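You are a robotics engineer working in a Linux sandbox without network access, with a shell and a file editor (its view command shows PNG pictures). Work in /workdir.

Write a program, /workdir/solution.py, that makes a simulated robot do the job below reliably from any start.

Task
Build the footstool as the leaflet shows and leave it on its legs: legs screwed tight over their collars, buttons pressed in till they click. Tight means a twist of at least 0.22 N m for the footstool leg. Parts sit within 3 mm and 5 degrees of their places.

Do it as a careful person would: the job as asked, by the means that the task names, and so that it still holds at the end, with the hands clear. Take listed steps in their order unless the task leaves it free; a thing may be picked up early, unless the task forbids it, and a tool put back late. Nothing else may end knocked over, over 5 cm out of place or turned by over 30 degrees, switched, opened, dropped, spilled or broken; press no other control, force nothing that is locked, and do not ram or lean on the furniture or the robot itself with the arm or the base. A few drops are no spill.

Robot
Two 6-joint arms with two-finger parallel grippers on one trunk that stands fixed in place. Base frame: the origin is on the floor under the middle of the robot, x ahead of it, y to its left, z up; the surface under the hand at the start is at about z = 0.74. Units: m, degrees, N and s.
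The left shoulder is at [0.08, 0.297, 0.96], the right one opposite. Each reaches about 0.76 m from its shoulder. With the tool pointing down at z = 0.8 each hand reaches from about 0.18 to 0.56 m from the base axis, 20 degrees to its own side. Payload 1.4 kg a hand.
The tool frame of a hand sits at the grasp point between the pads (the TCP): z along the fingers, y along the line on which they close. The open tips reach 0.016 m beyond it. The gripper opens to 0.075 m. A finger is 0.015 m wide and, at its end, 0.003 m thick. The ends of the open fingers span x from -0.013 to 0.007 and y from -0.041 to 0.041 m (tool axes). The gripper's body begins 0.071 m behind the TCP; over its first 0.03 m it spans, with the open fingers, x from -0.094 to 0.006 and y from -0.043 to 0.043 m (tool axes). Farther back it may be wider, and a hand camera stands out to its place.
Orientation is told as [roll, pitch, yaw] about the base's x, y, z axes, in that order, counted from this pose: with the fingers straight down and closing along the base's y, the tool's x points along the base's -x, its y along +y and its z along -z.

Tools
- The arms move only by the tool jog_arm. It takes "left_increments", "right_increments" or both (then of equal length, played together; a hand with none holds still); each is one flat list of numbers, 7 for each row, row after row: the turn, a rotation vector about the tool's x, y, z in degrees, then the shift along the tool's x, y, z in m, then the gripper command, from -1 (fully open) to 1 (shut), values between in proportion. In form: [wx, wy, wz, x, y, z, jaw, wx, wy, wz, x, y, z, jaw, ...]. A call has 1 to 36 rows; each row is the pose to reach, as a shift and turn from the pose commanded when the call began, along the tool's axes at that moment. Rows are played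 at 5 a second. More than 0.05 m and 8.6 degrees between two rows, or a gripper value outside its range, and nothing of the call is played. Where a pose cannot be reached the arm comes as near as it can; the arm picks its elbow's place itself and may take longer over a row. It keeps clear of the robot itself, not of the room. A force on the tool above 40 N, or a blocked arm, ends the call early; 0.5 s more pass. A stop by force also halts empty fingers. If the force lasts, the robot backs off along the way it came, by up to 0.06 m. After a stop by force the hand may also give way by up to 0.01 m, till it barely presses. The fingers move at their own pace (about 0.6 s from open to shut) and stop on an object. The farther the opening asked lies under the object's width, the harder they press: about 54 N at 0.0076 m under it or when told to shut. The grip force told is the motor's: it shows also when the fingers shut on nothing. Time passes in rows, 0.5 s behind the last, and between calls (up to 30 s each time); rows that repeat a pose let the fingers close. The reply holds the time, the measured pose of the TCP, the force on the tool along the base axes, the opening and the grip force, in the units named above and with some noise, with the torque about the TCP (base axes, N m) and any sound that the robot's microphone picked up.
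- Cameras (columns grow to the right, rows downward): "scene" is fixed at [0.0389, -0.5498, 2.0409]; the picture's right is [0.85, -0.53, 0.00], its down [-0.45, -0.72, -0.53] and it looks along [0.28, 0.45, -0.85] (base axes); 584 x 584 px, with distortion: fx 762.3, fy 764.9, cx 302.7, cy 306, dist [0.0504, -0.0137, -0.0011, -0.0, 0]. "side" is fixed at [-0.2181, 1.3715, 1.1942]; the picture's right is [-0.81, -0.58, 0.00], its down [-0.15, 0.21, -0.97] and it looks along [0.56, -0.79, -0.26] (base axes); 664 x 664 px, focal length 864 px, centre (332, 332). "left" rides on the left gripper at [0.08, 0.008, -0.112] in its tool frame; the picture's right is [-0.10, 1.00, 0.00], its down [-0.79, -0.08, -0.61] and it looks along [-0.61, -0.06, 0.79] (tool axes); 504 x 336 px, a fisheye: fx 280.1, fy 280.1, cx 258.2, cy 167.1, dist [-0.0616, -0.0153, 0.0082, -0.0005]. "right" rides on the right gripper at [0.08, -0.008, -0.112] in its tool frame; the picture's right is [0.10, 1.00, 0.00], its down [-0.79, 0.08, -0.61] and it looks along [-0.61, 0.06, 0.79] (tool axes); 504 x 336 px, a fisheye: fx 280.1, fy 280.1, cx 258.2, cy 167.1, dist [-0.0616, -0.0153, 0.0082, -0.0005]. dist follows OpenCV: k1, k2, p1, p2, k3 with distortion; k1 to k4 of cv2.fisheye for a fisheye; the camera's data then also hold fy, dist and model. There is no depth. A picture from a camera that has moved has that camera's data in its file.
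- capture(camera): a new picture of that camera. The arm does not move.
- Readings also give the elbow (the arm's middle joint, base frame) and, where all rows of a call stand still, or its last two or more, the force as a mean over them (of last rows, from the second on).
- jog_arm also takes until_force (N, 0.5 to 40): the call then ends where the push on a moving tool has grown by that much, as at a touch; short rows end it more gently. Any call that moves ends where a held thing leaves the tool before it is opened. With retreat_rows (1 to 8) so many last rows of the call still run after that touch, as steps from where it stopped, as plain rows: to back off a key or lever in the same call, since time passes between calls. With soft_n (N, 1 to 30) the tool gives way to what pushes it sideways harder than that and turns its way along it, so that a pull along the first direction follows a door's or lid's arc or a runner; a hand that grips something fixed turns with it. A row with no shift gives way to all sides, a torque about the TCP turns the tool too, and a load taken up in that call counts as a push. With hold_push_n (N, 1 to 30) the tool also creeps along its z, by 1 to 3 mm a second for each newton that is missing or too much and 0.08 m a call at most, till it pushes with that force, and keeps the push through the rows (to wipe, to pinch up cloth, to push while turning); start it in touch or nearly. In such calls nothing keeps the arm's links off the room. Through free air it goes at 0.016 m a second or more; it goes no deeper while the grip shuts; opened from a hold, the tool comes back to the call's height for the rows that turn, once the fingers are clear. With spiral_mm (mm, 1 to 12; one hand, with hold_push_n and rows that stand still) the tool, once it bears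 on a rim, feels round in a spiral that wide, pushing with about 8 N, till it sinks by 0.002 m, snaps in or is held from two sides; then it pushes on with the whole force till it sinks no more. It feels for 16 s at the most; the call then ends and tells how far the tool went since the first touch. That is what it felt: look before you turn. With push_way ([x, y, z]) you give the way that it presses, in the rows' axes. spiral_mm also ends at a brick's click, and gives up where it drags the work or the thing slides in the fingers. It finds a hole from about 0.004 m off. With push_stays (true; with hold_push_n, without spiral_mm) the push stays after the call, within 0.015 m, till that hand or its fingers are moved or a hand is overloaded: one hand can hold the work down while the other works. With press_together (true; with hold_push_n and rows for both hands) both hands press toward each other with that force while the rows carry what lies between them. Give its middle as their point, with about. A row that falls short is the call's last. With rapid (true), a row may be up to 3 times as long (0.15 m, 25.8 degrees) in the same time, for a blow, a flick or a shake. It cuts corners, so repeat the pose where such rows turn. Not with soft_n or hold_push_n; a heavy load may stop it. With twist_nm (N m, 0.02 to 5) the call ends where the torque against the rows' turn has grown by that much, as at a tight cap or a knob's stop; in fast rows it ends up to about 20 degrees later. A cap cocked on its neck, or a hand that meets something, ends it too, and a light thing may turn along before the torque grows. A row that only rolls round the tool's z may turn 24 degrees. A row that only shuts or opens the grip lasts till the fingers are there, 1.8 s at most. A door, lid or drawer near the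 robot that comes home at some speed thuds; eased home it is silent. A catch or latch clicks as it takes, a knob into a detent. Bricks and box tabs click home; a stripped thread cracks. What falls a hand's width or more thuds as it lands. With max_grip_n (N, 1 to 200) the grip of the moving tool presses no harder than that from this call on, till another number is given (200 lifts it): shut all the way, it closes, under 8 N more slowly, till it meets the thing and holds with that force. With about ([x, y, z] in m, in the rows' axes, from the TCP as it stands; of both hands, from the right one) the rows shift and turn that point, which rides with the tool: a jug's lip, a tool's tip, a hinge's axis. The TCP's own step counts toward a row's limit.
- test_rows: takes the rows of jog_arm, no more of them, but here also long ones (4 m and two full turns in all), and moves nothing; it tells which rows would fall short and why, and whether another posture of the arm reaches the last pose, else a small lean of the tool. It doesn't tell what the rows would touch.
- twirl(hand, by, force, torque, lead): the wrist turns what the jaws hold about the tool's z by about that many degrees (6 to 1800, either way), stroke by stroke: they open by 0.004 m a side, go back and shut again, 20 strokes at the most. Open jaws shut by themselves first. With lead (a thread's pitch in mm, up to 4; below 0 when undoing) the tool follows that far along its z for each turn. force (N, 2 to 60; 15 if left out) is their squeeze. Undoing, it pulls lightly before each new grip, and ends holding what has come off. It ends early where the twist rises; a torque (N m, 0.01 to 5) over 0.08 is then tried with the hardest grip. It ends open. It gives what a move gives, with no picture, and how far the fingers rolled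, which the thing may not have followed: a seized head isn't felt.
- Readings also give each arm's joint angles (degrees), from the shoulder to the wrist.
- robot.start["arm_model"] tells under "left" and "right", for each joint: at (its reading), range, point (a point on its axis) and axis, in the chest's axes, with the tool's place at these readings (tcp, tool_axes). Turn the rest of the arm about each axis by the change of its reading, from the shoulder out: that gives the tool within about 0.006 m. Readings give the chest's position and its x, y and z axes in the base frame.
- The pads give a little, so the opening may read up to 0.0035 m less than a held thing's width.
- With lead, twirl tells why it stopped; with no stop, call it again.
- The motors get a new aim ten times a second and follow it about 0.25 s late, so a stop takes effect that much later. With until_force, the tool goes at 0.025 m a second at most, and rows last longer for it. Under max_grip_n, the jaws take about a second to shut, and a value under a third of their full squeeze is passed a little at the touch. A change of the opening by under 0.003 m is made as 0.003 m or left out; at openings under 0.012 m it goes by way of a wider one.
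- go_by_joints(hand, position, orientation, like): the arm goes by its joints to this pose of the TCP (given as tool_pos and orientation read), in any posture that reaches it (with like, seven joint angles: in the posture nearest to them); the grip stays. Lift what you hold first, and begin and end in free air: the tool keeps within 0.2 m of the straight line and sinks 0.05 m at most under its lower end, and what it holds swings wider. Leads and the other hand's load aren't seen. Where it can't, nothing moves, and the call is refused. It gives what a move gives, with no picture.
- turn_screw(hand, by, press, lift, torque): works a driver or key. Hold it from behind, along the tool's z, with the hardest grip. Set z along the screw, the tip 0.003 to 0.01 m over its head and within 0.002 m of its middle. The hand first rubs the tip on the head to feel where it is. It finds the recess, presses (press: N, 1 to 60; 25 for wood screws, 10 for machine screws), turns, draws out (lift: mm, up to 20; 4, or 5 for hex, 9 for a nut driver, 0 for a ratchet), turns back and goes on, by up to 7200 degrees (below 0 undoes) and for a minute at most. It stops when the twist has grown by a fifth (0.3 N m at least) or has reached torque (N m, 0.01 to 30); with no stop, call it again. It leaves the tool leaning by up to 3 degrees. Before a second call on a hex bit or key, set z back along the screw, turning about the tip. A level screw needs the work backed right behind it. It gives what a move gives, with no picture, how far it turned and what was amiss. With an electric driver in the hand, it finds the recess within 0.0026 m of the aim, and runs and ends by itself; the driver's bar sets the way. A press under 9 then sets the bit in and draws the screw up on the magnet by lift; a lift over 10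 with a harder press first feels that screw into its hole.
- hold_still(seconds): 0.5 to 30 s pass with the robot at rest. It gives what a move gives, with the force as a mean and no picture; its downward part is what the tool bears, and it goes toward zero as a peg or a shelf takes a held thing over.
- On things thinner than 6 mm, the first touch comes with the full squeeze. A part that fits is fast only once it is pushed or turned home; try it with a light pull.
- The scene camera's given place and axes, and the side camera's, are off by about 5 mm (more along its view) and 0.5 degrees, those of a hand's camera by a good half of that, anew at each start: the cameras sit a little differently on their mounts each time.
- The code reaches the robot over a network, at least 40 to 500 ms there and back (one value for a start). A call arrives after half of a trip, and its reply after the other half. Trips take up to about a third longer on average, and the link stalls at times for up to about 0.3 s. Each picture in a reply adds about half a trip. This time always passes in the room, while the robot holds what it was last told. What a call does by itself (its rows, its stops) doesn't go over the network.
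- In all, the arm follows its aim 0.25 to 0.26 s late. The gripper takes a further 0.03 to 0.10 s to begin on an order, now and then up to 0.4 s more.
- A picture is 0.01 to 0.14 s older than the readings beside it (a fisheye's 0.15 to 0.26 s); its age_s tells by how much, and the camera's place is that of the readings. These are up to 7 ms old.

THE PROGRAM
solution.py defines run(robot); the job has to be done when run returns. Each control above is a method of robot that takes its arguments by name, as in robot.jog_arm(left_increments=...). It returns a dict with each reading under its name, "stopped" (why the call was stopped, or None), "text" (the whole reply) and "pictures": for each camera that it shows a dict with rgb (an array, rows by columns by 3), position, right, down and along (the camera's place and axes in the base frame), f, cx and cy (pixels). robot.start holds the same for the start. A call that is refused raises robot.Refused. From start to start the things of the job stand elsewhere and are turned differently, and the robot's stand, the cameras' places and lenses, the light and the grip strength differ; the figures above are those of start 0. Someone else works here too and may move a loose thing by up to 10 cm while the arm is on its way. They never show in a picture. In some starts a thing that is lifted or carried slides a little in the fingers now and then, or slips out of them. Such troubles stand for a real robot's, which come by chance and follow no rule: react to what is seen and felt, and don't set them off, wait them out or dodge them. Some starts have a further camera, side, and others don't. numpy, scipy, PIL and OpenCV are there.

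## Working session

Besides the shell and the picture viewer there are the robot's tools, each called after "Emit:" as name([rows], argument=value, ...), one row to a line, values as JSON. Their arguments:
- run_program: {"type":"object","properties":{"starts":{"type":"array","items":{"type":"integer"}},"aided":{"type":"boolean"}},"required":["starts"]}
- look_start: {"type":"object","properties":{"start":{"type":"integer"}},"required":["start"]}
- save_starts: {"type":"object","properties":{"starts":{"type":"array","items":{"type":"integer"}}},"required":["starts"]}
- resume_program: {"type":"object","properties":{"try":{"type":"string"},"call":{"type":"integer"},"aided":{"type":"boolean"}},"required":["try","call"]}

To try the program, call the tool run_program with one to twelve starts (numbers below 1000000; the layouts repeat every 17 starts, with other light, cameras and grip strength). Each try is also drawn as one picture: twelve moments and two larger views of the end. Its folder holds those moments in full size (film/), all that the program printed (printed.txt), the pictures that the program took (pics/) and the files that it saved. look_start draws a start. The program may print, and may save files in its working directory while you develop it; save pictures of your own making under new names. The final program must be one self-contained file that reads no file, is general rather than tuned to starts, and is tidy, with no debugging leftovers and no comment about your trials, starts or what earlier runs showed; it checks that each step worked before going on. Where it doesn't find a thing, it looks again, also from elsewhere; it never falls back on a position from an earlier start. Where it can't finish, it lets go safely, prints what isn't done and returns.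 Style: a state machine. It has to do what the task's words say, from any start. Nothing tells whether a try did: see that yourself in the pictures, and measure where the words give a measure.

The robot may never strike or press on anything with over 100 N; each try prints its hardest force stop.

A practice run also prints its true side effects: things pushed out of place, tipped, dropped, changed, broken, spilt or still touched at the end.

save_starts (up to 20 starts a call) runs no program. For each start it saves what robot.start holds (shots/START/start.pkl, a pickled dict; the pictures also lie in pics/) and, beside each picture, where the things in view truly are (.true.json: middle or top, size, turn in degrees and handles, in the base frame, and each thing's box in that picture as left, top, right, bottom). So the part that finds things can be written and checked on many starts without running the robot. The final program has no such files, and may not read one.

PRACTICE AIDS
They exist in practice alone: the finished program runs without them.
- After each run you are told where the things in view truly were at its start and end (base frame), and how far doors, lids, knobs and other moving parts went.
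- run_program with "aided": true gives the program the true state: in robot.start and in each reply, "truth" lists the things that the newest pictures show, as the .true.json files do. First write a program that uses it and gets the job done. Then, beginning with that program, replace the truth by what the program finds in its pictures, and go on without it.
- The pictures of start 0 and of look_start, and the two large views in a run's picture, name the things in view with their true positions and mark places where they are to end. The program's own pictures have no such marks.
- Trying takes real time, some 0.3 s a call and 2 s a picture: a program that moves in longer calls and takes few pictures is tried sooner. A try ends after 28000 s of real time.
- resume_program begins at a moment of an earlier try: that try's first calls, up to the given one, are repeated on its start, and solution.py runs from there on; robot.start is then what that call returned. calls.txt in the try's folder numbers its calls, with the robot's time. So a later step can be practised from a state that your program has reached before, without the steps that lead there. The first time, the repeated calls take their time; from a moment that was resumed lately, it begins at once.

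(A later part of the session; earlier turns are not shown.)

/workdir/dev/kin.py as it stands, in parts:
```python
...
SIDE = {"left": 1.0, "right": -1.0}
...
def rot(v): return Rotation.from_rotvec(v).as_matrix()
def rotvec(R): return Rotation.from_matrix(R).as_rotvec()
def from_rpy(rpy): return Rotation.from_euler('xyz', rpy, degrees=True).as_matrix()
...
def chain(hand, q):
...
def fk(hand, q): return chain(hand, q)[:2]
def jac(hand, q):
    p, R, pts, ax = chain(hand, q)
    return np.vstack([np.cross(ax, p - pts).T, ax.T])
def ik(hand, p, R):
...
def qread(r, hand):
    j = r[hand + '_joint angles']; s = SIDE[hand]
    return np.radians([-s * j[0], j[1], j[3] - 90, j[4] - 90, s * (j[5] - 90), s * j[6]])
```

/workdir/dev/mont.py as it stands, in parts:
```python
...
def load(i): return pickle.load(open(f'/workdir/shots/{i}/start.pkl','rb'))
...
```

Emit:
run_program(starts=[1,4,5,9], aided=true)

```text
start 1: the program ran to its end; ended at 321 s after 276 calls; force stops 0; side effects: none; picture: runs/004_start1/film.png
truly, at the start (base frame, m): footstool frame middle [0.472, 0.217, 0.762], turned 81.0 degrees; leg collar middle [0.449, -0.173, 0.744], turned -176.0 degrees; leg collar middle [0.473, -0.036, 0.744], turned 10.0 degrees; leg collar middle [0.506, -0.313, 0.744], turned 70.0 degrees; leg collar middle [0.226, -0.024, 0.744], turned 70.0 degrees; footstool slat middle [0.248, 0.305, 0.746], turned 159.0 degrees; footstool slat middle [0.255, 0.122, 0.746], turned 4.0 degrees; footstool pad middle [0.41, 0.593, 0.767], turned -93.0 degrees; footstool leg middle [0.501, -0.241, 0.805], turned -52.0 degrees; footstool leg middle [0.553, 0.024, 0.805], turned -103.0 degrees; footstool leg middle [0.552, -0.123, 0.805], turned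 89.0 degrees; footstool leg middle [0.628, -0.189, 0.805], turned 89.0 degrees; footstool button middle [0.316, 0.107, 0.751], turned 38.0 degrees; footstool button middle [0.311, -0.299, 0.751], turned -86.0 degrees; footstool button middle [0.685, -0.197, 0.751], turned 143.0 degrees; footstool button middle [0.573, -0.037, 0.751], turned 45.0 degrees
truly, at the end (base frame, m): footstool frame middle [0.472, 0.217, 0.762], turned 81.0 degrees; leg collar middle [0.449, -0.173, 0.744], turned -176.0 degrees; leg collar middle [0.473, -0.036, 0.744], turned 10.0 degrees; leg collar middle [0.506, -0.313, 0.744], turned 70.0 degrees; leg collar middle [0.226, -0.024, 0.744], turned 70.0 degrees; footstool slat middle [0.248, 0.305, 0.746], turned 159.0 degrees; footstool slat middle [0.255, 0.122, 0.746], turned 4.0 degrees; footstool pad middle [0.41, 0.593, 0.767], turned -93.0 degrees; footstool leg middle [0.501, -0.241, 0.805], turned -52.0 degrees; footstool leg middle [0.553, 0.024, 0.805], turned -103.0 degrees; footstool leg middle [0.552, -0.123, 0.805], turned 89.0 degrees; footstool leg middle [0.628, -0.189, 0.805], turned 89.0 degrees; footstool button middle [0.316, 0.107, 0.751], turned 38.0 degrees; footstool button middle [0.311, -0.299, 0.751], turned -86.0 degrees; footstool button middle [0.685, -0.197, 0.751], turned 143.0 degrees; footstool button middle [0.573, -0.037, 0.751], turned 45.0 degrees
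real 307.53225350379944 1798101306.7679234

start 4: the program ran to its end; ended at 327 s after 276 calls; force stops 0; side effects: none; picture: runs/004_start4/film.png
truly, at the start (base frame, m): footstool frame middle [0.417, 0.108, 0.762], turned -89.0 degrees; leg collar middle [0.608, -0.17, 0.744], turned 99.0 degrees; leg collar middle [0.514, -0.345, 0.744], turned -102.0 degrees; leg collar middle [0.479, -0.082, 0.744], turned 128.0 degrees; leg collar middle [0.538, -0.161, 0.744], turned 1.0 degrees; footstool slat middle [0.262, 0.204, 0.746], turned 170.0 degrees; footstool slat middle [0.252, 0.005, 0.746], turned -8.0 degrees; footstool pad middle [0.451, 0.505, 0.767], turned 70.0 degrees; footstool leg middle [0.572, 0.04, 0.805], turned 50.0 degrees; footstool leg middle [0.61, -0.258, 0.805], turned -80.0 degrees; footstool leg middle [0.273, -0.386, 0.805], turned -100.0 degrees; footstool leg middle [0.535, -0.243, 0.805], turned 103.0 degrees; footstool button middle [0.484, -0.204, 0.751], turned -2.0 degrees; footstool button middle [0.399, -0.336, 0.751], turned 153.0 degrees; footstool button middle [0.232, -0.226, 0.751], turned -67.0 degrees; footstool button middle [0.436, -0.152, 0.751], turned -21.0 degrees
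truly, at the end (base frame, m): footstool frame middle [0.417, 0.108, 0.762], turned -89.0 degrees; leg collar middle [0.608, -0.17, 0.744], turned 99.0 degrees; leg collar middle [0.514, -0.345, 0.744], turned -102.0 degrees; leg collar middle [0.479, -0.082, 0.744], turned 128.0 degrees; leg collar middle [0.538, -0.161, 0.744], turned 1.0 degrees; footstool slat middle [0.262, 0.204, 0.746], turned 170.0 degrees; footstool slat middle [0.252, 0.005, 0.746], turned -8.0 degrees; footstool pad middle [0.451, 0.505, 0.767], turned 70.0 degrees; footstool leg middle [0.572, 0.04, 0.805], turned 50.0 degrees; footstool leg middle [0.61, -0.258, 0.805], turned -80.0 degrees; footstool leg middle [0.273, -0.386, 0.805], turned -100.0 degrees; footstool leg middle [0.535, -0.243, 0.805], turned 103.0 degrees; footstool button middle [0.484, -0.204, 0.751], turned -2.0 degrees; footstool button middle [0.399, -0.336, 0.751], turned 153.0 degrees; footstool button middle [0.232, -0.226, 0.751], turned -67.0 degrees; footstool button middle [0.436, -0.152, 0.751], turned -21.0 degrees
real 305.21328115463257 1798101305.677108

start 5: the program ran to its end; ended at 363 s after 276 calls; force stops 0; side effects: none; picture: runs/004_start5/film.png
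truly, at the start (base frame, m): footstool frame middle [0.448, 0.149, 0.762], turned 17.0 degrees; leg collar middle [0.432, -0.216, 0.744], turned 172.0 degrees; leg collar middle [0.486, -0.05, 0.744], turned 3.0 degrees; leg collar middle [0.51, -0.236, 0.744], turned 65.0 degrees; leg collar middle [0.552, -0.324, 0.744], turned 3.0 degrees; footstool slat middle [0.244, 0.198, 0.746], turned 0.0 degrees; footstool slat middle [0.233, 0.002, 0.746], turned -4.0 degrees; footstool pad middle [0.356, 0.473, 0.767], turned -1.0 degrees; footstool leg middle [0.343, -0.044, 0.805], turned -177.0 degrees; footstool leg middle [0.681, -0.193, 0.805], turned -139.0 degrees; footstool leg middle [0.509, -0.423, 0.805], turned 29.0 degrees; footstool leg middle [0.34, -0.364, 0.805], turned 129.0 degrees; footstool button middle [0.479, -0.16, 0.751], turned 30.0 degrees; footstool button middle [0.438, -0.419, 0.751], turned 76.0 degrees; footstool button middle [0.395, -0.023, 0.751], turned -94.0 degrees; footstool button middle [0.594, -0.031, 0.751], turned -148.0 degrees
truly, at the end (base frame, m): footstool frame middle [0.448, 0.149, 0.762], turned 17.0 degrees; leg collar middle [0.432, -0.216, 0.744], turned 172.0 degrees; leg collar middle [0.486, -0.05, 0.744], turned 3.0 degrees; leg collar middle [0.51, -0.236, 0.744], turned 65.0 degrees; leg collar middle [0.552, -0.324, 0.744], turned 3.0 degrees; footstool slat middle [0.244, 0.198, 0.746], turned 0.0 degrees; footstool slat middle [0.233, 0.002, 0.746], turned -4.0 degrees; footstool pad middle [0.356, 0.473, 0.767], turned -1.0 degrees; footstool leg middle [0.343, -0.044, 0.805], turned -177.0 degrees; footstool leg middle [0.681, -0.193, 0.805], turned -139.0 degrees; footstool leg middle [0.509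, -0.423, 0.805], turned 29.0 degrees; footstool leg middle [0.34, -0.364, 0.805], turned 129.0 degrees; footstool button middle [0.479, -0.16, 0.751], turned 30.0 degrees; footstool button middle [0.438, -0.419, 0.751], turned 76.0 degrees; footstool button middle [0.395, -0.023, 0.751], turned -94.0 degrees; footstool button middle [0.594, -0.031, 0.751], turned -148.0 degrees
real 328.87346625328064 1798101306.2973342

start 9: the program ran to its end; ended at 425 s after 276 calls; force stops 0; side effects: none; picture: runs/004_start9/film.png
truly, at the start (base frame, m): footstool frame middle [0.404, 0.225, 0.762], turned -92.0 degrees; leg collar middle [0.566, 0.254, 0.744], turned 13.0 degrees; leg collar middle [0.657, -0.154, 0.744], turned -11.0 degrees; leg collar middle [0.519, -0.106, 0.744], turned -168.0 degrees; leg collar middle [0.481, -0.272, 0.744], turned -164.0 degrees; footstool slat middle [0.256, 0.32, 0.746], turned 1.0 degrees; footstool slat middle [0.259, 0.105, 0.746], turned 0.0 degrees; footstool pad middle [0.432, 0.586, 0.767], turned 29.0 degrees; footstool leg middle [0.571, 0.041, 0.805], turned 135.0 degrees; footstool leg middle [0.36, -0.307, 0.805], turned 72.0 degrees; footstool leg middle [0.409, -0.005, 0.805], turned -177.0 degrees; footstool leg middle [0.467, -0.176, 0.805], turned -9.0 degrees; footstool button middle [0.538, -0.019, 0.751], turned -105.0 degrees; footstool button middle [0.592, -0.16, 0.751], turned 142.0 degrees; footstool button middle [0.295, -0.267, 0.751], turned -93.0 degrees; footstool button middle [0.405, 0.047, 0.751], turned 78.0 degrees
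truly, at the end (base frame, m): footstool frame middle [0.404, 0.225, 0.762], turned -92.0 degrees; leg collar middle [0.566, 0.254, 0.744], turned 13.0 degrees; leg collar middle [0.657, -0.154, 0.744], turned -11.0 degrees; leg collar middle [0.519, -0.106, 0.744], turned -168.0 degrees; leg collar middle [0.481, -0.272, 0.744], turned -164.0 degrees; footstool slat middle [0.256, 0.32, 0.746], turned 1.0 degrees; footstool slat middle [0.259, 0.105, 0.746], turned 0.0 degrees; footstool pad middle [0.432, 0.586, 0.767], turned 29.0 degrees; footstool leg middle [0.571, 0.041, 0.805], turned 135.0 degrees; footstool leg middle [0.36, -0.307, 0.805], turned 72.0 degrees; footstool leg middle [0.409, -0.005, 0.805], turned -177.0 degrees; footstool leg middle [0.467, -0.176, 0.805], turned -9.0 degrees; footstool button middle [0.538, -0.019, 0.751], turned -105.0 degrees; footstool button middle [0.592, -0.16, 0.751], turned 142.0 degrees; footstool button middle [0.295, -0.267, 0.751], turned -93.0 degrees; footstool button middle [0.405, 0.047, 0.751], turned 78.0 degrees
real 357.3178086280823 1798101301.7121227
```

```bash
head -30 /tmp/top.txt
```

```text
top - 08:35:08 up 11 min,  0 users,  load average: 0.15, 0.04, 0.01
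Tasks: 96 total, 1 running, 95 sleep, 0 d-sleep, 0 stopped, 0 zombie
%Cpu(s):  2.3 us,  2.3 sy,  0.0 ni, 93.0 id,  2.3 wa,  0.0 hi,  0.0 si,  0.0 st 
MiB Mem :   3984.7 total,   3402.1 free,    491.2 used,    307.1 buff/cache     
MiB Swap:      0.0 total,      0.0 free,      0.0 used.   3493.5 avail Mem 

  PID USER      PR  NI    VIRT    RES    SHR S  %CPU  %MEM     TIME+ COMMAND
    1 root      10 -10   69364  15852   9928 S   0.0   0.4   0:02.55 process_a+
    2 root      20   0       0      0      0 S   0.0   0.0   0:00.00 kthreadd
    3 root      20   0       0      0      0 S   0.0   0.0   0:00.00 pool_work+
    4 root       0 -20       0      0      0 I   0.0   0.0   0:00.00 kworker/R+
    5 root       0 -20       0      0      0 I   0.0   0.0   0:00.00 kworker/R+
    6 root       0 -20       0      0      0 I   0.0   0.0   0:00.00 kworker/R+
    7 root       0 -20       0      0      0 I   0.0   0.0   0:00.00 kworker/R+
top - 08:35:48 up 12 min,  0 users,  load average: 0.13, 0.05, 0.01
Tasks: 96 total, 2 running, 94 sleep, 0 d-sleep, 0 stopped, 0 zombie
%Cpu(s):  0.0 us,  2.4 sy,  0.0 ni, 97.6 id,  0.0 wa,  0.0 hi,  0.0 si,  0.0 st 
MiB Mem :   3984.7 total,   3436.5 free,    512.8 used,    251.2 buff/cache     
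MiB Swap:      0.0 total,      0.0 free,      0.0 used.   3471.9 avail Mem 

  PID USER      PR  NI    VIRT    RES    SHR S  %CPU  %MEM     TIME+ COMMAND
    1 root      10 -10   70032  16508   9928 S   0.0   0.4   0:02.73 process_a+
    2 root      20   0       0      0      0 S   0.0   0.0   0:00.00 kthreadd
    3 root      20   0       0      0      0 S   0.0   0.0   0:00.00 pool_work+
    4 root       0 -20       0      0      0 I   0.0   0.0   0:00.00 kworker/R+
    5 root       0 -20       0      0      0 I   0.0   0.0   0:00.00 kworker/R+
    6 root       0 -20       0      0      0 I   0.0   0.0   0:00.00 kworker/R+
    7 root       0 -20       0      0      0 I   0.0   0.0   0:00.00 kworker/R+
top - 08:36:28 up 13 min,  0 users,  load average: 0.07, 0.05, 0.01
Tasks: 96 total, 1 running, 95 sleep, 0 d-sleep, 0 stopped, 0 zombie
```

```bash
cd /workdir && cat > dev/an1.py <<'E'
import sys; sys.path.insert(0,'dev')
from kin import *
np.set_printoptions(precision=2,suppress=True,linewidth=170)
def qfine(r,h):
    q=qread(r,h); p,R=fk(h,q); J=jac(h,q)
    e=np.r_[np.array(r[h+'_tool_pos'])-p,rotvec(from_rpy(r[h+'_orientation'])@R.T)]
    w=np.r_[[1/1e-4]*3,[1/np.radians(.04)]*3]
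    A=np.vstack([J*w[:,None],np.eye(6)/np.radians(.03)])
    return q+np.linalg.lstsq(A,np.r_[e*w,np.zeros(6)],rcond=None)[0],e
if __name__=='__main__':
  for st in (1,4,5,9):
    log=pickle.load(open(f'runs/004_start{st}/log.pkl','rb'))
    for h in SIDE:
        E=np.array([qfine(r,h)[1] for t,hh,q,r in log if hh==h and t!='cap'])
        prev=None;D=[];S=[]
        for t,hh,q,r in log:
            if hh==h and t=='mv':
                if prev is not None: D.append(np.degrees(qfine(r,h)[0]-q));S.append(np.sign(q-prev))
                prev=q
        D=np.array(D);S=np.array(S)
        print(st,h,'fkres',E[:,:3].std(0)*1e3,'+',np.array([D[S[:,j]>0,j].mean() for j in range(6)]),'-',np.array([D[S[:,j]<0,j].mean() for j in range(6)]),'sd',np.array([D[S[:,j]<0,j].std() for j in range(6)]))
        if st==1 and h=='left':
            print('   ',np.array([.5,1,1.5,2,3,4,3.5,3,2.5,2,1,0,-1,-2,0]))
            q0=ik(h,np.array([.42,.15*SIDE[h],.92]),np.eye(3))
            for j in range(6):
                print('j',j,np.array([np.degrees(qfine(r,h)[0]-q0)[j]*(2 if j<3 else 1) for t,hh,q,r in log if hh==h and t=='j%d'%j]))
                print('tau',np.array([(jac(h,q).T@np.r_[r[h+'_contact_force'],r[h+'_ft_torque']])[j] for t,hh,q,r in log if hh==h and t=='j%d'%j]))
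E
python3 dev/an1.py
```

```text
1 left fkres [0.23 0.25 0.22] + [-0.28 -1.16 -0.77 -0.71 -0.56 -0.76] - [0.28 1.1  1.25 0.75 0.69 0.57] sd [0.18 0.19 0.38 0.33 0.23 0.21]
    [ 0.5  1.   1.5  2.   3.   4.   3.5  3.   2.5  2.   1.   0.  -1.  -2.   0. ]
j 0 [-0.6   0.14  0.79  1.21  2.06  3.29  3.31  3.06  2.87  2.72  1.9   0.76 -0.09 -1.22 -0.64]
tau [-0.48 -0.25  0.02 -0.23 -0.41  0.27  0.02  0.15 -0.14 -0.06  0.1   0.34  0.3   0.36 -0.07]
j 1 [-1.85 -1.64 -0.49 -0.21  0.76  1.38  1.99  2.01  1.97  1.97  1.92  1.83  1.79  1.3   0.76]
tau [0.01 0.02 0.61 0.56 0.09 0.19 0.36 0.81 0.69 0.57 0.58 0.18 0.24 0.24 0.34]
j 2 [ 0.45  0.5   0.49  0.36  1.36  3.1   2.98  3.09  2.94  2.95  2.5   2.33  1.04 -1.08 -0.98]
tau [-0.92 -0.27 -1.05  0.03 -0.73 -0.56  0.42  0.    0.52 -0.03  1.06  0.77  0.73  1.21 -0.72]
j 3 [-0.01  0.25  0.93  1.15  2.21  3.44  3.74  3.68  3.36  2.84  1.84  1.13  0.27 -0.97 -0.77]
tau [-0.19 -0.56 -0.29 -0.62 -0.19  0.07 -0.64 -0.48 -0.39 -0.34 -0.31 -0.11  0.04 -0.45 -0.19]
j 4 [ 0.29  0.49  0.91  1.19  2.3   3.18  3.31  3.27  3.17  2.82  1.83  0.79 -0.16 -1.27 -0.68]
tau [-0.   -0.08 -0.09 -0.06  0.05 -0.02  0.02  0.14 -0.1   0.04  0.06  0.03  0.04 -0.01 -0.21]
j 5 [ 0.22  0.23  0.53  1.46  2.23  3.15  3.33  3.35  3.04  2.62  1.72  0.7  -0.4  -1.45 -1.15]
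tau [ 0.04  0.02 -0.04 -0.04 -0.02 -0.06  0.05  0.06  0.05  0.05  0.01  0.13  0.09  0.04  0.  ]
1 right fkres [0.23 0.2  0.26] + [-0.17 -1.09 -0.59 -0.6  -0.56 -0.91] - [0.3  1.02 1.16 0.71 0.54 0.76] sd [0.13 0.32 0.43 0.34 0.17 0.13]
4 left fkres [0.21 0.24 0.24] + [-0.08 -1.16 -0.85 -0.68 -0.76 -0.64] - [0.17 1.08 1.47 0.65 0.75 0.63] sd [0.16 0.66 0.4  0.23 0.49 0.16]
4 right fkres [0.21 0.23 0.23] + [-0.15 -0.84 -0.68 -0.48 -0.61 -0.74] - [0.2  0.89 0.81 0.72 0.75 0.81] sd [0.15 0.42 0.48 0.27 0.11 0.17]
5 left fkres [0.19 0.24 0.22] + [-0.23 -1.18 -0.79 -0.59 -0.79 -0.58] - [0.27 1.1  1.29 0.66 0.75 0.62] sd [0.16 0.3  0.27 0.27 0.17 0.17]
5 right fkres [0.18 0.24 0.23] + [-0.16 -1.16 -0.7  -0.75 -0.65 -0.61] - [0.25 1.07 1.14 0.66 0.75 0.81] sd [0.11 0.23 0.28 0.24 0.15 0.07]
9 left fkres [0.22 0.23 0.23] + [-0.24 -1.12 -0.8  -0.76 -0.9  -0.59] - [0.28 0.66 1.39 0.57 0.81 0.76] sd [0.33 0.63 0.85 0.5  0.21 0.14]
9 right fkres [0.22 0.24 0.21] + [-0.01 -1.03 -0.68 -0.53 -0.67 -0.9 ] - [0.32 1.07 0.65 0.78 0.64 0.65] sd [0.25 0.51 0.74 0.54 0.13 0.29]
```

```bash
cd /workdir && python3 - <<'E'
import pickle,cv2,numpy as np
ims=[]
for st in (1,4,5,9):
    log=pickle.load(open(f'runs/004_start{st}/log.pkl','rb'))
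    P=[r['pictures'][h]['rgb'] for t,h,q,r in log if t=='cap' and h in('left','right')]
    ims.append(np.hstack([P[k][::-1,::-1,::-1] for k in (1,8,30)]))
cv2.imwrite('view/a.png',np.vstack(ims))
E
```

```text
(no output)
```

View /workdir/view/a.png

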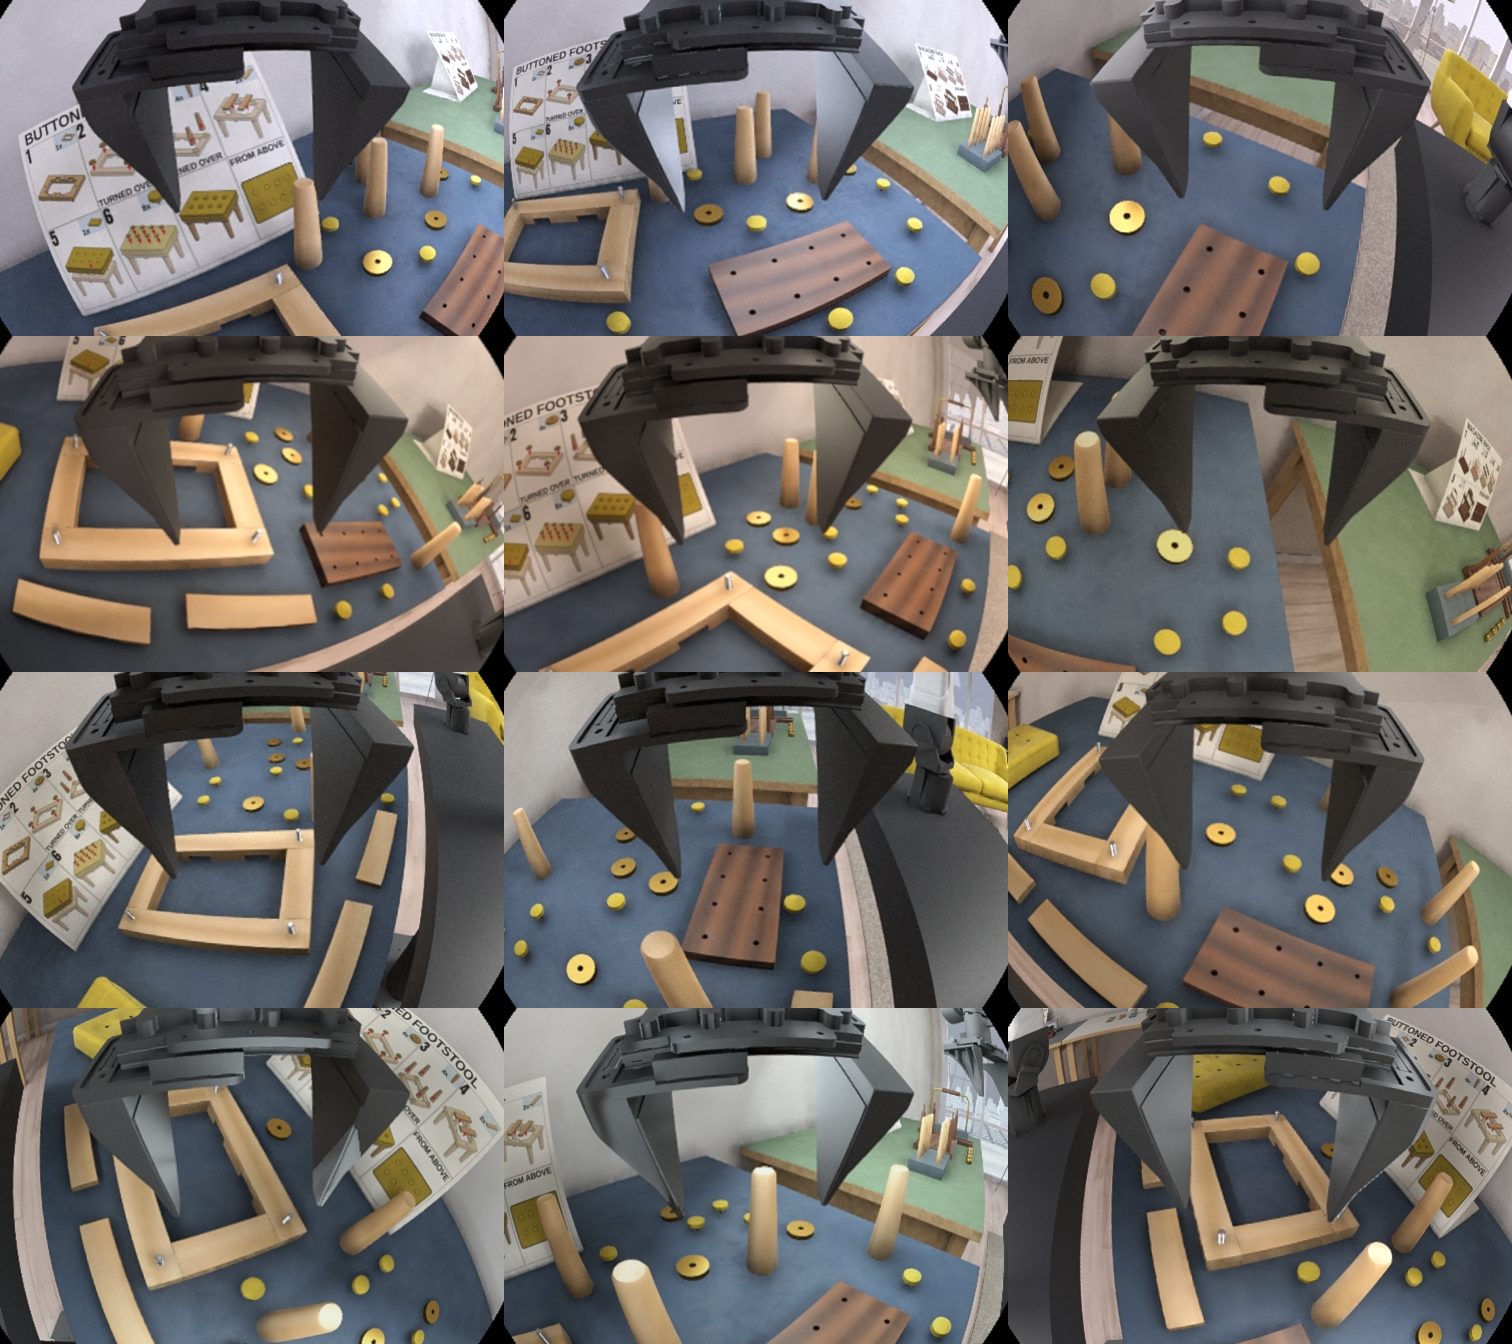

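```bash
cd /workdir && cat > dev/cam.py <<'E'
from kin import *
class View:
    """A picture with its lens and its place."""
    def __init__(self, pic):
        self.rgb = np.asarray(pic["rgb"])
        self.pos = np.array(pic["position"], float)
        u, _, vt = np.linalg.svd(np.array([pic["right"], pic["down"], pic["along"]], float).T)
        self.R = u @ vt
        self.f = np.array([pic["f"], pic.get("fy", pic["f"])], float)
        self.c = np.array([pic["cx"], pic["cy"]], float) - PIX
        self.k = np.array(pic.get("dist", np.zeros(5)), float)
        self.fisheye = pic.get("model") == "fisheye"
    def lens(self, P):
        k = self.k
        if self.fisheye:
            r = np.hypot(P[..., 0], P[..., 1]) + 1e-12
            t = np.minimum(np.arctan2(r, P[..., 2]), 1.5)
            t2 = t * t
            xy = P[..., :2] * (t * (1 + t2 * (k[0] + t2 * (k[1] + t2 * (k[2] + t2 * k[3])))) / r)[..., None]
        else:
            z = np.maximum(P[..., 2], 1e-3)
            x, y = P[..., 0] / z, P[..., 1] / z
            r2 = np.minimum(x * x + y * y, 1.5)
            g = 1 + r2 * (k[0] + r2 * (k[1] + r2 * k[4]))
            xy = np.stack([x * g + 2 * k[2] * x * y + k[3] * (r2 + 2 * x * x),
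                           y * g + k[2] * (r2 + 2 * y * y) + 2 * k[3] * x * y], -1)
        return xy * self.f + self.c
    def project(self, P):
        return self.lens((np.asarray(P) - self.pos) @ self.R)
    def sight(self, uv):
        d = (np.asarray(uv, float) - self.c) / self.f
        k = self.k
        if self.fisheye:
            r = np.hypot(d[..., 0], d[..., 1]) + 1e-12
            t = r.copy()
            for _ in range(8):
                t2 = t * t
                t = r / (1 + t2 * (k[0] + t2 * (k[1] + t2 * (k[2] + t2 * k[3]))))
            return np.concatenate([d * (np.sin(t) / r)[..., None], np.cos(t)[..., None]], -1)
        P = np.concatenate([d, np.ones_like(d[..., :1])], -1)
        for _ in range(8):
            P[..., :2] += d - (self.lens(P) - self.c) / self.f
        return P / np.linalg.norm(P, axis=-1, keepdims=True)
    def on_level(self, uv, z):
        d = self.sight(uv) @ self.R.T
        return self.pos + d * ((z - self.pos[2]) / np.minimum(d[..., 2], -1e-3))[..., None]
PIX=0.0
def dots(rgb):
    g = cv2.GaussianBlur(rgb[..., 0].astype(np.float32), (0, 0), 0.5)
    closed = cv2.morphologyEx(g, cv2.MORPH_CLOSE, cv2.getStructuringElement(cv2.MORPH_ELLIPSE, (17, 17)))
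    depth = 1 - (g + 4) / (closed + 4)
    n, lab, st, cen = cv2.connectedComponentsWithStats((depth > 0.33).astype(np.uint8))
    out = []
    f = rgb.astype(np.float32)
    for i in range(1, n):
        x, y, w, h, a = st[i]
        if a < 5 or a > 260 or max(w, h) > 3 * min(w, h) or a < 0.5 * w * h or x < 4 or y < 4 or x + w > g.shape[1] - 4 or y + h > g.shape[0] - 4: continue
        s = np.s_[y - 4:y + h + 4, x - 4:x + w + 4]
        m = (lab[s] == i).astype(np.uint8)
        near = cv2.dilate(m, np.ones((3, 3)))
        ring = cv2.dilate(m, cv2.getStructuringElement(cv2.MORPH_ELLIPSE, (7, 7))) > near
        col = f[s][ring]
        warm = (col[:, 0] - col[:, 2]) / (col[:, 0] + col[:, 2] + 8)
        if np.percentile(warm, 10) < 0.05 or depth[s][m > 0].max() < 0.5 or (depth[s][ring] > 0.33).mean() > 0.05: continue
        wgt = np.clip(depth[s] - 0.15, 0, 0.5) * near
        yy, xx = np.mgrid[s]
        out.append([(wgt * xx).sum() / wgt.sum(), (wgt * yy).sum() / wgt.sum(), a, *np.median(col, 0)])
    return np.array(out).reshape(-1, 6)
def yellows(rgb):
    f = cv2.GaussianBlur(rgb.astype(np.float32), (0, 0), 0.7)
    y = (f[..., 1] - f[..., 2]) - 0.5*np.abs(f[...,0]-f[...,1])
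    m = (y / (f[..., 1] + 10) > 0.33) & (f[..., 1] > 50)
    n, lab, st, cen = cv2.connectedComponentsWithStats(m.astype(np.uint8))
    out = []
    for i in range(1, n):
        x, yy, w, h, a = st[i]
        if a < 60 or a > 3000 or x < 4 or yy < 4 or x + w > f.shape[1] - 4 or yy + h > f.shape[0] - 4: continue
        c = max(cv2.findContours((lab == i).astype(np.uint8), cv2.RETR_EXTERNAL, cv2.CHAIN_APPROX_NONE)[0], key=len)
        e = cv2.fitEllipse(c)
        if abs(cv2.contourArea(c) / (np.pi * e[1][0] * e[1][1] / 4) - 1) > 0.04: continue
        out.append([*cen[i], a])
    return np.array(out).reshape(-1, 3)
E
cat > dev/an2.py <<'E'
import sys; sys.path.insert(0,'dev')
from cam import *
from an1 import qfine
from scipy.optimize import least_squares
from scipy.spatial import cKDTree
def getdata(d):
    log=pickle.load(open(d+'/log.pkl','rb')); T=log[0][3]['truth']; V=[];last=None
    for t,h,q,r in log:
        if t=='cap':
            v=View(r['pictures'][h]); v.name=h; v.r=last
            if h in SIDE: v.q=qfine(last,h)[0]; v.qc=lastq; v.qp=prevq
            V.append(v)
        else:
            last=r
            if q is not None: prevq=lastq if 'lastq' in dir() else q; lastq=q
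    return T,V
if __name__=='__main__':
    ims=[]
    for st in (1,4,5,9):
        T,V=getdata(f'runs/004_start{st}')
        L=np.array([[*t['centre'][:2],t['foot_top_z'][1]] for t in T if t['name'].split()[-1] in('collar','button','leg')])
        row=[]
        for v in [V[2+k] for k in (1,8,30)]:
            im=v.rgb[:,:,::-1].copy()
            for d in dots(v.rgb): cv2.circle(im,(int(d[0]),int(d[1])),6,(0,255,0),1)
            for d in yellows(v.rgb): cv2.circle(im,(int(d[0]),int(d[1])),3,(255,0,0),1)
            for u in v.project(L): cv2.drawMarker(im,(int(u[0]),int(u[1])),(0,0,255),0,7)
            row.append(im[::-1,::-1])
        ims.append(np.hstack(row))
    cv2.imwrite('view/a.png',np.vstack(ims[:3]))
E
python3 dev/an2.py
```

```text
(no output)
```

View /workdir/view/a.png

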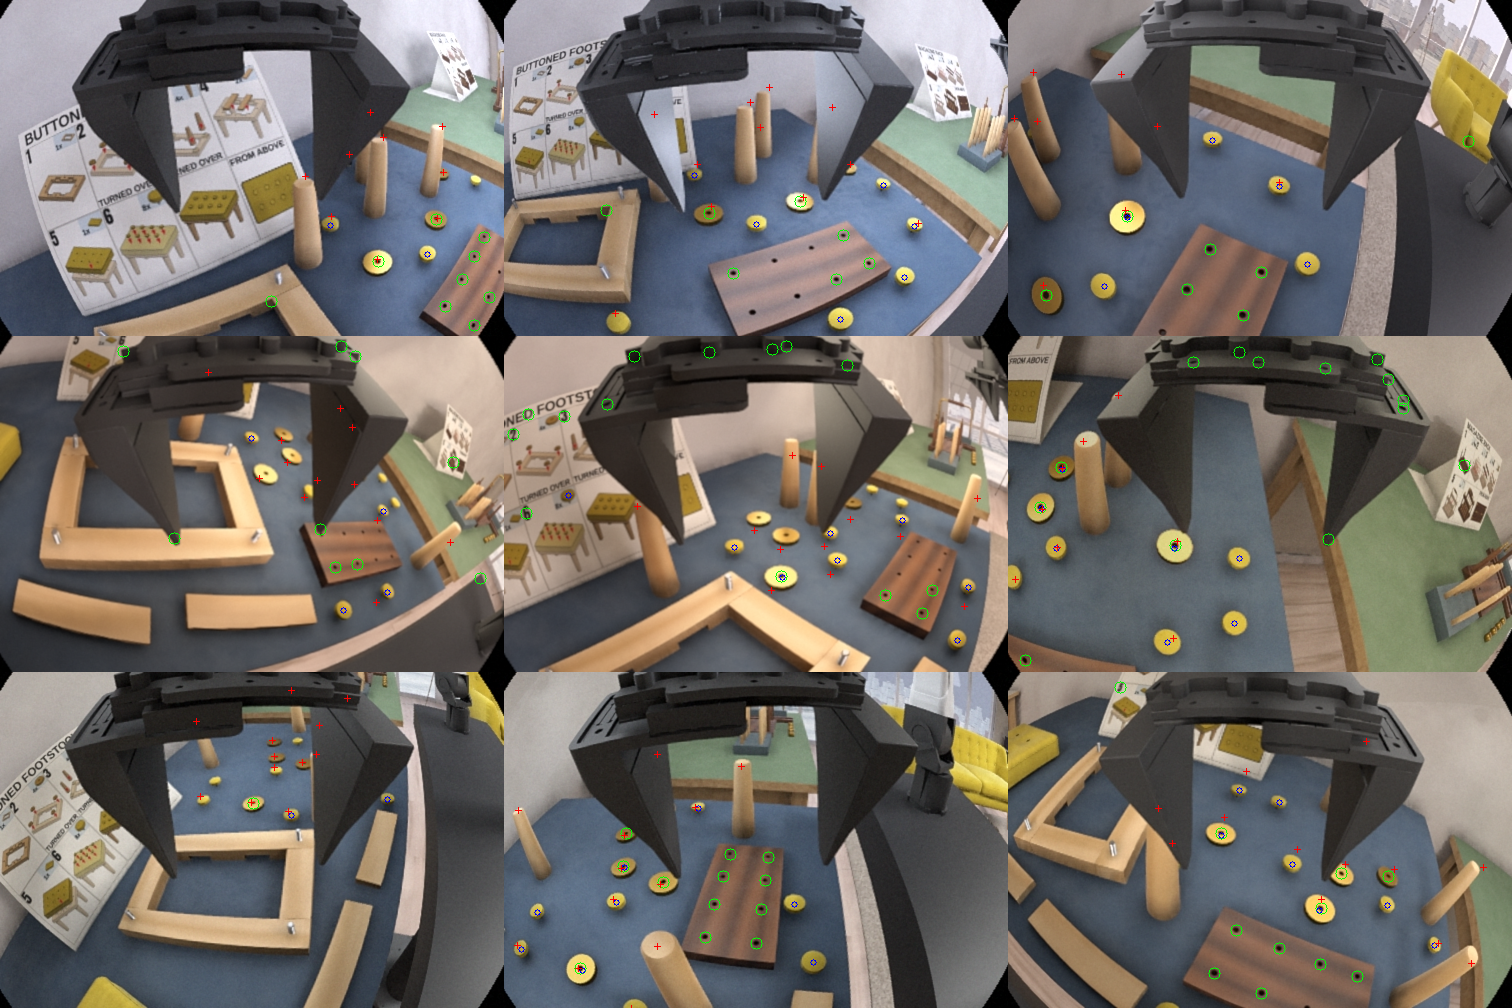

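```bash
cd /workdir && cat > dev/an3.py <<'E'
import sys; sys.path.insert(0,'dev')
from an2 import *
from scipy.sparse import lil_matrix
np.set_printoptions(precision=2,suppress=True,linewidth=170)
def grav(h,q):
    p,R,pts,ax=chain(h,q)
    ms=[(1.5,(pts[1]+pts[2])/2,2),(1.0,(pts[2]+pts[3])/2,3),(.45,(pts[3]+pts[4])/2,4),(.4,pts[4],5),(.7,pts[4]+R@[0,0,-.07],6)]
    t=np.zeros(6)
    for m,c,n in ms: t[:n]+=np.einsum('ij,ij->i',np.cross(c-pts[:n],[0,0,-9.81*m]),ax[:n])
    return t
def campose(v,th):
    q=v.q+th[:6]+th[6:12]*v.g
    p,R=fk(v.name,q)
    return p+R@(v.mp+th[12:15])+th[18:21],R@v.mR@rot(th[15:18])
SIG=np.r_[np.radians([2,2,2,3,3,3]),np.radians([.01,.3,.5,2,2,.01]),[.004]*3,np.radians([.4]*3),[.002]*3]
def solve(st):
    T,V=getdata(f'runs/004_start{st}'); V=[v for v in V if v.name in SIDE]
    for h in SIDE:
        W=[v for v in V if v.name==h]
        mp=np.mean([fk(h,v.q)[1].T@(v.pos-fk(h,v.q)[0]) for v in W],0); mR=Rotation.from_matrix([fk(h,v.q)[1].T@v.R for v in W]).mean().as_matrix()
        for v in W:
            v.mp=mp;v.mR=mR; R=v.R@mR.T; v.q=ik(h,v.pos-R@mp,R); v.g=grav(h,v.q)
    for v in V:
        v.D=[dots(v.rgb)[:,:2],yellows(v.rgb)[:,:2]]
        if len(v.D[0]) and len(v.D[1]): v.D[1]=v.D[1][cKDTree(v.D[0]).query(v.D[1])[0]>6]
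    L=[];K=[]
    for t in T:
        n=t['name'].split()[-1]
        if n=='collar': L.append([*t['centre'][:2],.748]);K.append(0)
        if n=='button': L.append([*t['centre'][:2],.758]);K.append(1)
    L=np.array(L);K=np.array(K);L0=L.copy();n0=len(L)
    th={h:np.zeros(21) for h in SIDE}; dv=np.zeros((len(V),6))
    def setp():
        for i,v in enumerate(V):
            p,R=campose(v,th[v.name]); v.pos=p+dv[i,:3]; v.R=rot(dv[i,3:])@R
    def match(tol):
        O=[]
        for i,v in enumerate(V):
            U=v.project(L)
            for k in (0,1):
                idx=np.where(K==k)[0]
                if not len(v.D[k]): continue
                d=np.linalg.norm(U[idx][:,None]-v.D[k][None],axis=2)
                for a in range(len(idx)):
                    b=d[a].argmin()
                    if d[a,b]<tol and d[:,b].argmin()==a: O.append([i,idx[a],*v.D[k][b]])
        return np.array(O)
    def ba(O,scale,free):
        nonlocal L,dv
        vi=O[:,0].astype(int);li=O[:,1].astype(int)
        for it in range(6):
            setp(); n=42+3*len(L)+6*len(V); J=np.zeros((2*len(O),n)); r=np.zeros(2*len(O))
            for i,v in enumerate(V):
                s=np.where(vi==i)[0]
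                if not len(s): continue
                P=L[li[s]];u=v.project(P); rows=np.stack([2*s,2*s+1],1)
                r[rows]=O[s,2:]-u
                G=np.stack([(v.project(P+1e-6*e)-u)/1e-6 for e in np.eye(3)],-1)
                Gc=np.concatenate([-G,np.cross(G,(P-v.pos)[:,None,:])],-1)
                p0,R0=campose(v,th[v.name]);M=[]
                for e in np.eye(21):
                    p,R=campose(v,th[v.name]+1e-6*e);M.append(np.r_[p-p0,rotvec(R@R0.T)]/1e-6)
                o=0 if v.name=='left' else 21
                J[rows.ravel(),o:o+21]=(Gc@np.array(M).T).reshape(-1,21)
                J[rows.ravel(),42+3*len(L)+6*i:42+3*len(L)+6*i+6]=Gc.reshape(-1,6)
                for a,ss in enumerate(s): J[2*ss:2*ss+2,42+3*li[ss]:45+3*li[ss]]=G[a]
            e=np.linalg.norm(r.reshape(-1,2),axis=1); w=np.repeat(1/(1+(e/scale)**2)/np.where(K[li]==0,.3,.6)**2,2)
            Lp=L.copy();Lp[:n0]=L0
            x=np.r_[th['left'],th['right'],(L-Lp).ravel(),dv.ravel()]
            sl=np.full(L.shape,.01);sl[:n0]=.0004;sl[:n0,2]=np.where(K[:n0]==0,.0001,.001)
            sg=np.r_[SIG,SIG,sl.ravel(),np.tile([.003]*3+[.01]*3,len(V))*free]
            Hh=J.T@(J*w[:,None])+np.diag(sg**-2)
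            d=np.linalg.solve(Hh,J.T@(w*r)-x/sg**2)
            th['left']+=d[:21];th['right']+=d[21:42];L=L+d[42:42+L.size].reshape(-1,3);dv=dv+d[42+L.size:].reshape(-1,6)
        print(st,'n',len(O),'lm',len(L),'med',np.median(e).round(2),'p90',np.percentile(e,90).round(2))
        return np.sqrt(np.diag(np.linalg.inv(Hh)))
    setp()
    for tol,sc in((22,8),(12,4),(8,2)): ba(match(tol),sc,.01)
    for rep in range(2):
      setp()
      for k,z in((0,.755),(0,.795),(1,.758)):
        P=np.vstack([v.on_level(v.D[k],z) for v in V]); P=P[(P[:,0]<.8)&(abs(P[:,1]-.1)<.7)&((P[:,1]>.35)==(z>.79))]
        while len(P):
            d=np.linalg.norm(P[:,None]-P[None],axis=2)<.008; a=d.sum(1).argmax()
            if d[a].sum()<4: break
            c=P[d[a]].mean(0); P=P[np.linalg.norm(P-c,axis=1)>.02]
            if np.linalg.norm(L-c,axis=1).min()>.025: L=np.vstack([L,c]);K=np.r_[K,k]
      ba(match(6),2,.01)
    for h in SIDE: print(h,np.degrees(th[h][:12]),th[h][12:15]*1e3,np.degrees(th[h][15:18]),th[h][18:]*1e3)
    ba(match(6),2,1);O=match(3);sd=ba(O,1,1)[42+L.size:].reshape(-1,6)
    setp()
    pickle.dump((V,L,K,O,th,dv,sd),open(f'dev/ba{st}.pkl','wb'))
    good=sd[:,:3].max(1)<.001
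    print('good',good.sum(),'dv sd',dv[good,:3].std(0)*1e3,np.degrees(dv[good,3:].std(0)))
    if st==1: print((L[K==0]*1e3).T)
if __name__=='__main__':
    for st in (1,4,5,9): solve(st)
E
OMP_NUM_THREADS=1 python3 dev/an3.py
```

```text
1 n 136 lm 8 med 0.72 p90 1.34
1 n 136 lm 8 med 0.71 p90 1.35
1 n 136 lm 8 med 0.71 p90 1.37
1 n 341 lm 24 med 0.54 p90 1.21
1 n 341 lm 24 med 0.54 p90 1.21
left [-0.09 -0.86  2.31 -1.79 -0.1  -1.93  0.    0.07 -0.27  0.69  1.33  0.  ] [0.41 0.94 3.2 ] [-0.39  0.42  0.35] [ 0.11 -0.3   2.21]
right [-0.07 -0.27  0.46 -0.43  0.37 -1.59  0.    0.05  0.02  0.82  1.53  0.  ] [-0.06 -0.19 -0.29] [-0.27  0.01  0.05] [ 4.29 -1.25  3.78]
1 n 341 lm 24 med 0.1 p90 0.34
1 n 341 lm 24 med 0.1 p90 0.31
good 0 dv sd [nan nan nan] [nan nan nan]
[[ 448.7   473.18  505.99  226.07  348.15  348.32  348.24  292.05  291.8   348.01  291.7   291.53  512.73  364.67  444.65  448.19]
 [-173.17  -35.63 -313.15  -24.26 -180.34 -130.35  -80.22 -180.39 -130.34  -30.07  -30.25  -80.16  113.09  498.93  494.53  560.28]
 [ 748.03  748.02  748.01  748.03  758.22  758.14  758.13  758.21  758.2   758.11  758.16  758.3   763.29  796.82  796.46  795.63]]
4 n 164 lm 8 med 0.91 p90 2.0
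4 n 175 lm 8 med 0.72 p90 1.6
4 n 174 lm 8 med 0.7 p90 1.57
4 n 381 lm 21 med 0.73 p90 1.46
4 n 382 lm 21 med 0.74 p90 1.47
left [ 0.34  0.39 -0.85  2.74  0.74 -3.57  0.    0.01  0.15  0.74  1.91  0.  ] [-1.14  2.64  0.74] [-0.46  0.13  0.11] [12.12 -6.07  4.56]
right [ 0.79  0.28  2.77 -1.13 -3.23  0.44  0.    0.02 -0.53  1.42  1.37  0.  ] [-0.95  1.6   3.5 ] [ 0.21 -0.08 -0.12] [-0.44  4.76  8.23]
4 n 382 lm 21 med 0.11 p90 0.26
4 n 381 lm 21 med 0.1 p90 0.25
good 0 dv sd [nan nan nan] [nan nan nan]
5 n 180 lm 8 med 0.68 p90 1.41
5 n 185 lm 8 med 0.68 p90 1.4
5 n 185 lm 8 med 0.67 p90 1.43
5 n 419 lm 25 med 0.65 p90 1.29
5 n 424 lm 25 med 0.63 p90 1.28
left [ 0.17 -0.06  3.   -1.79 -0.48 -0.09  0.    0.05 -0.33  1.25  1.97  0.  ] [ 0.21  1.84 -3.54] [0.1  0.08 0.01] [4.17 0.11 9.54]
right [ 0.44 -0.35  1.56 -3.44 -1.24 -2.71  0.    0.06 -0.15  0.69  1.84  0.  ] [-3.6   0.2   4.09] [-0.39  0.01  0.06] [-7.08 -0.77  8.09]
5 n 424 lm 25 med 0.1 p90 0.27
5 n 424 lm 25 med 0.1 p90 0.27
good 0 dv sd [nan nan nan] [nan nan nan]
9 n 125 lm 8 med 0.82 p90 1.84
9 n 158 lm 8 med 0.79 p90 1.72
9 n 158 lm 8 med 0.73 p90 1.85
9 n 450 lm 28 med 0.65 p90 1.54
9 n 450 lm 28 med 0.65 p90 1.54
left [-0.37 -0.27  0.75  0.75  1.17  3.18  0.    0.06 -0.22  0.64  0.88  0.  ] [0.86 0.21 3.  ] [0.17 0.37 0.21] [6.17 1.44 1.65]
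right [ 0.14  0.82  0.68  3.88  1.38 -4.3   0.    0.02 -0.12  0.9   0.94  0.  ] [ 1.93  1.31 -2.05] [-0.36  0.23  0.24] [21.53 -7.62  7.03]
9 n 450 lm 28 med 0.1 p90 0.27
9 n 449 lm 28 med 0.09 p90 0.25
good 0 dv sd [nan nan nan] [nan nan nan]
numpy/_core/_methods.py:222: RuntimeWarning: Degrees of freedom <= 0 for slice
  ret = _var(a, axis=axis, dtype=dtype, out=out, ddof=ddof,
numpy/_core/_methods.py:180: RuntimeWarning: invalid value encountered in divide
  arrmean = um.true_divide(arrmean, div, out=arrmean,
numpy/_core/_methods.py:211: RuntimeWarning: invalid value encountered in divide
  ret = um.true_divide(
```

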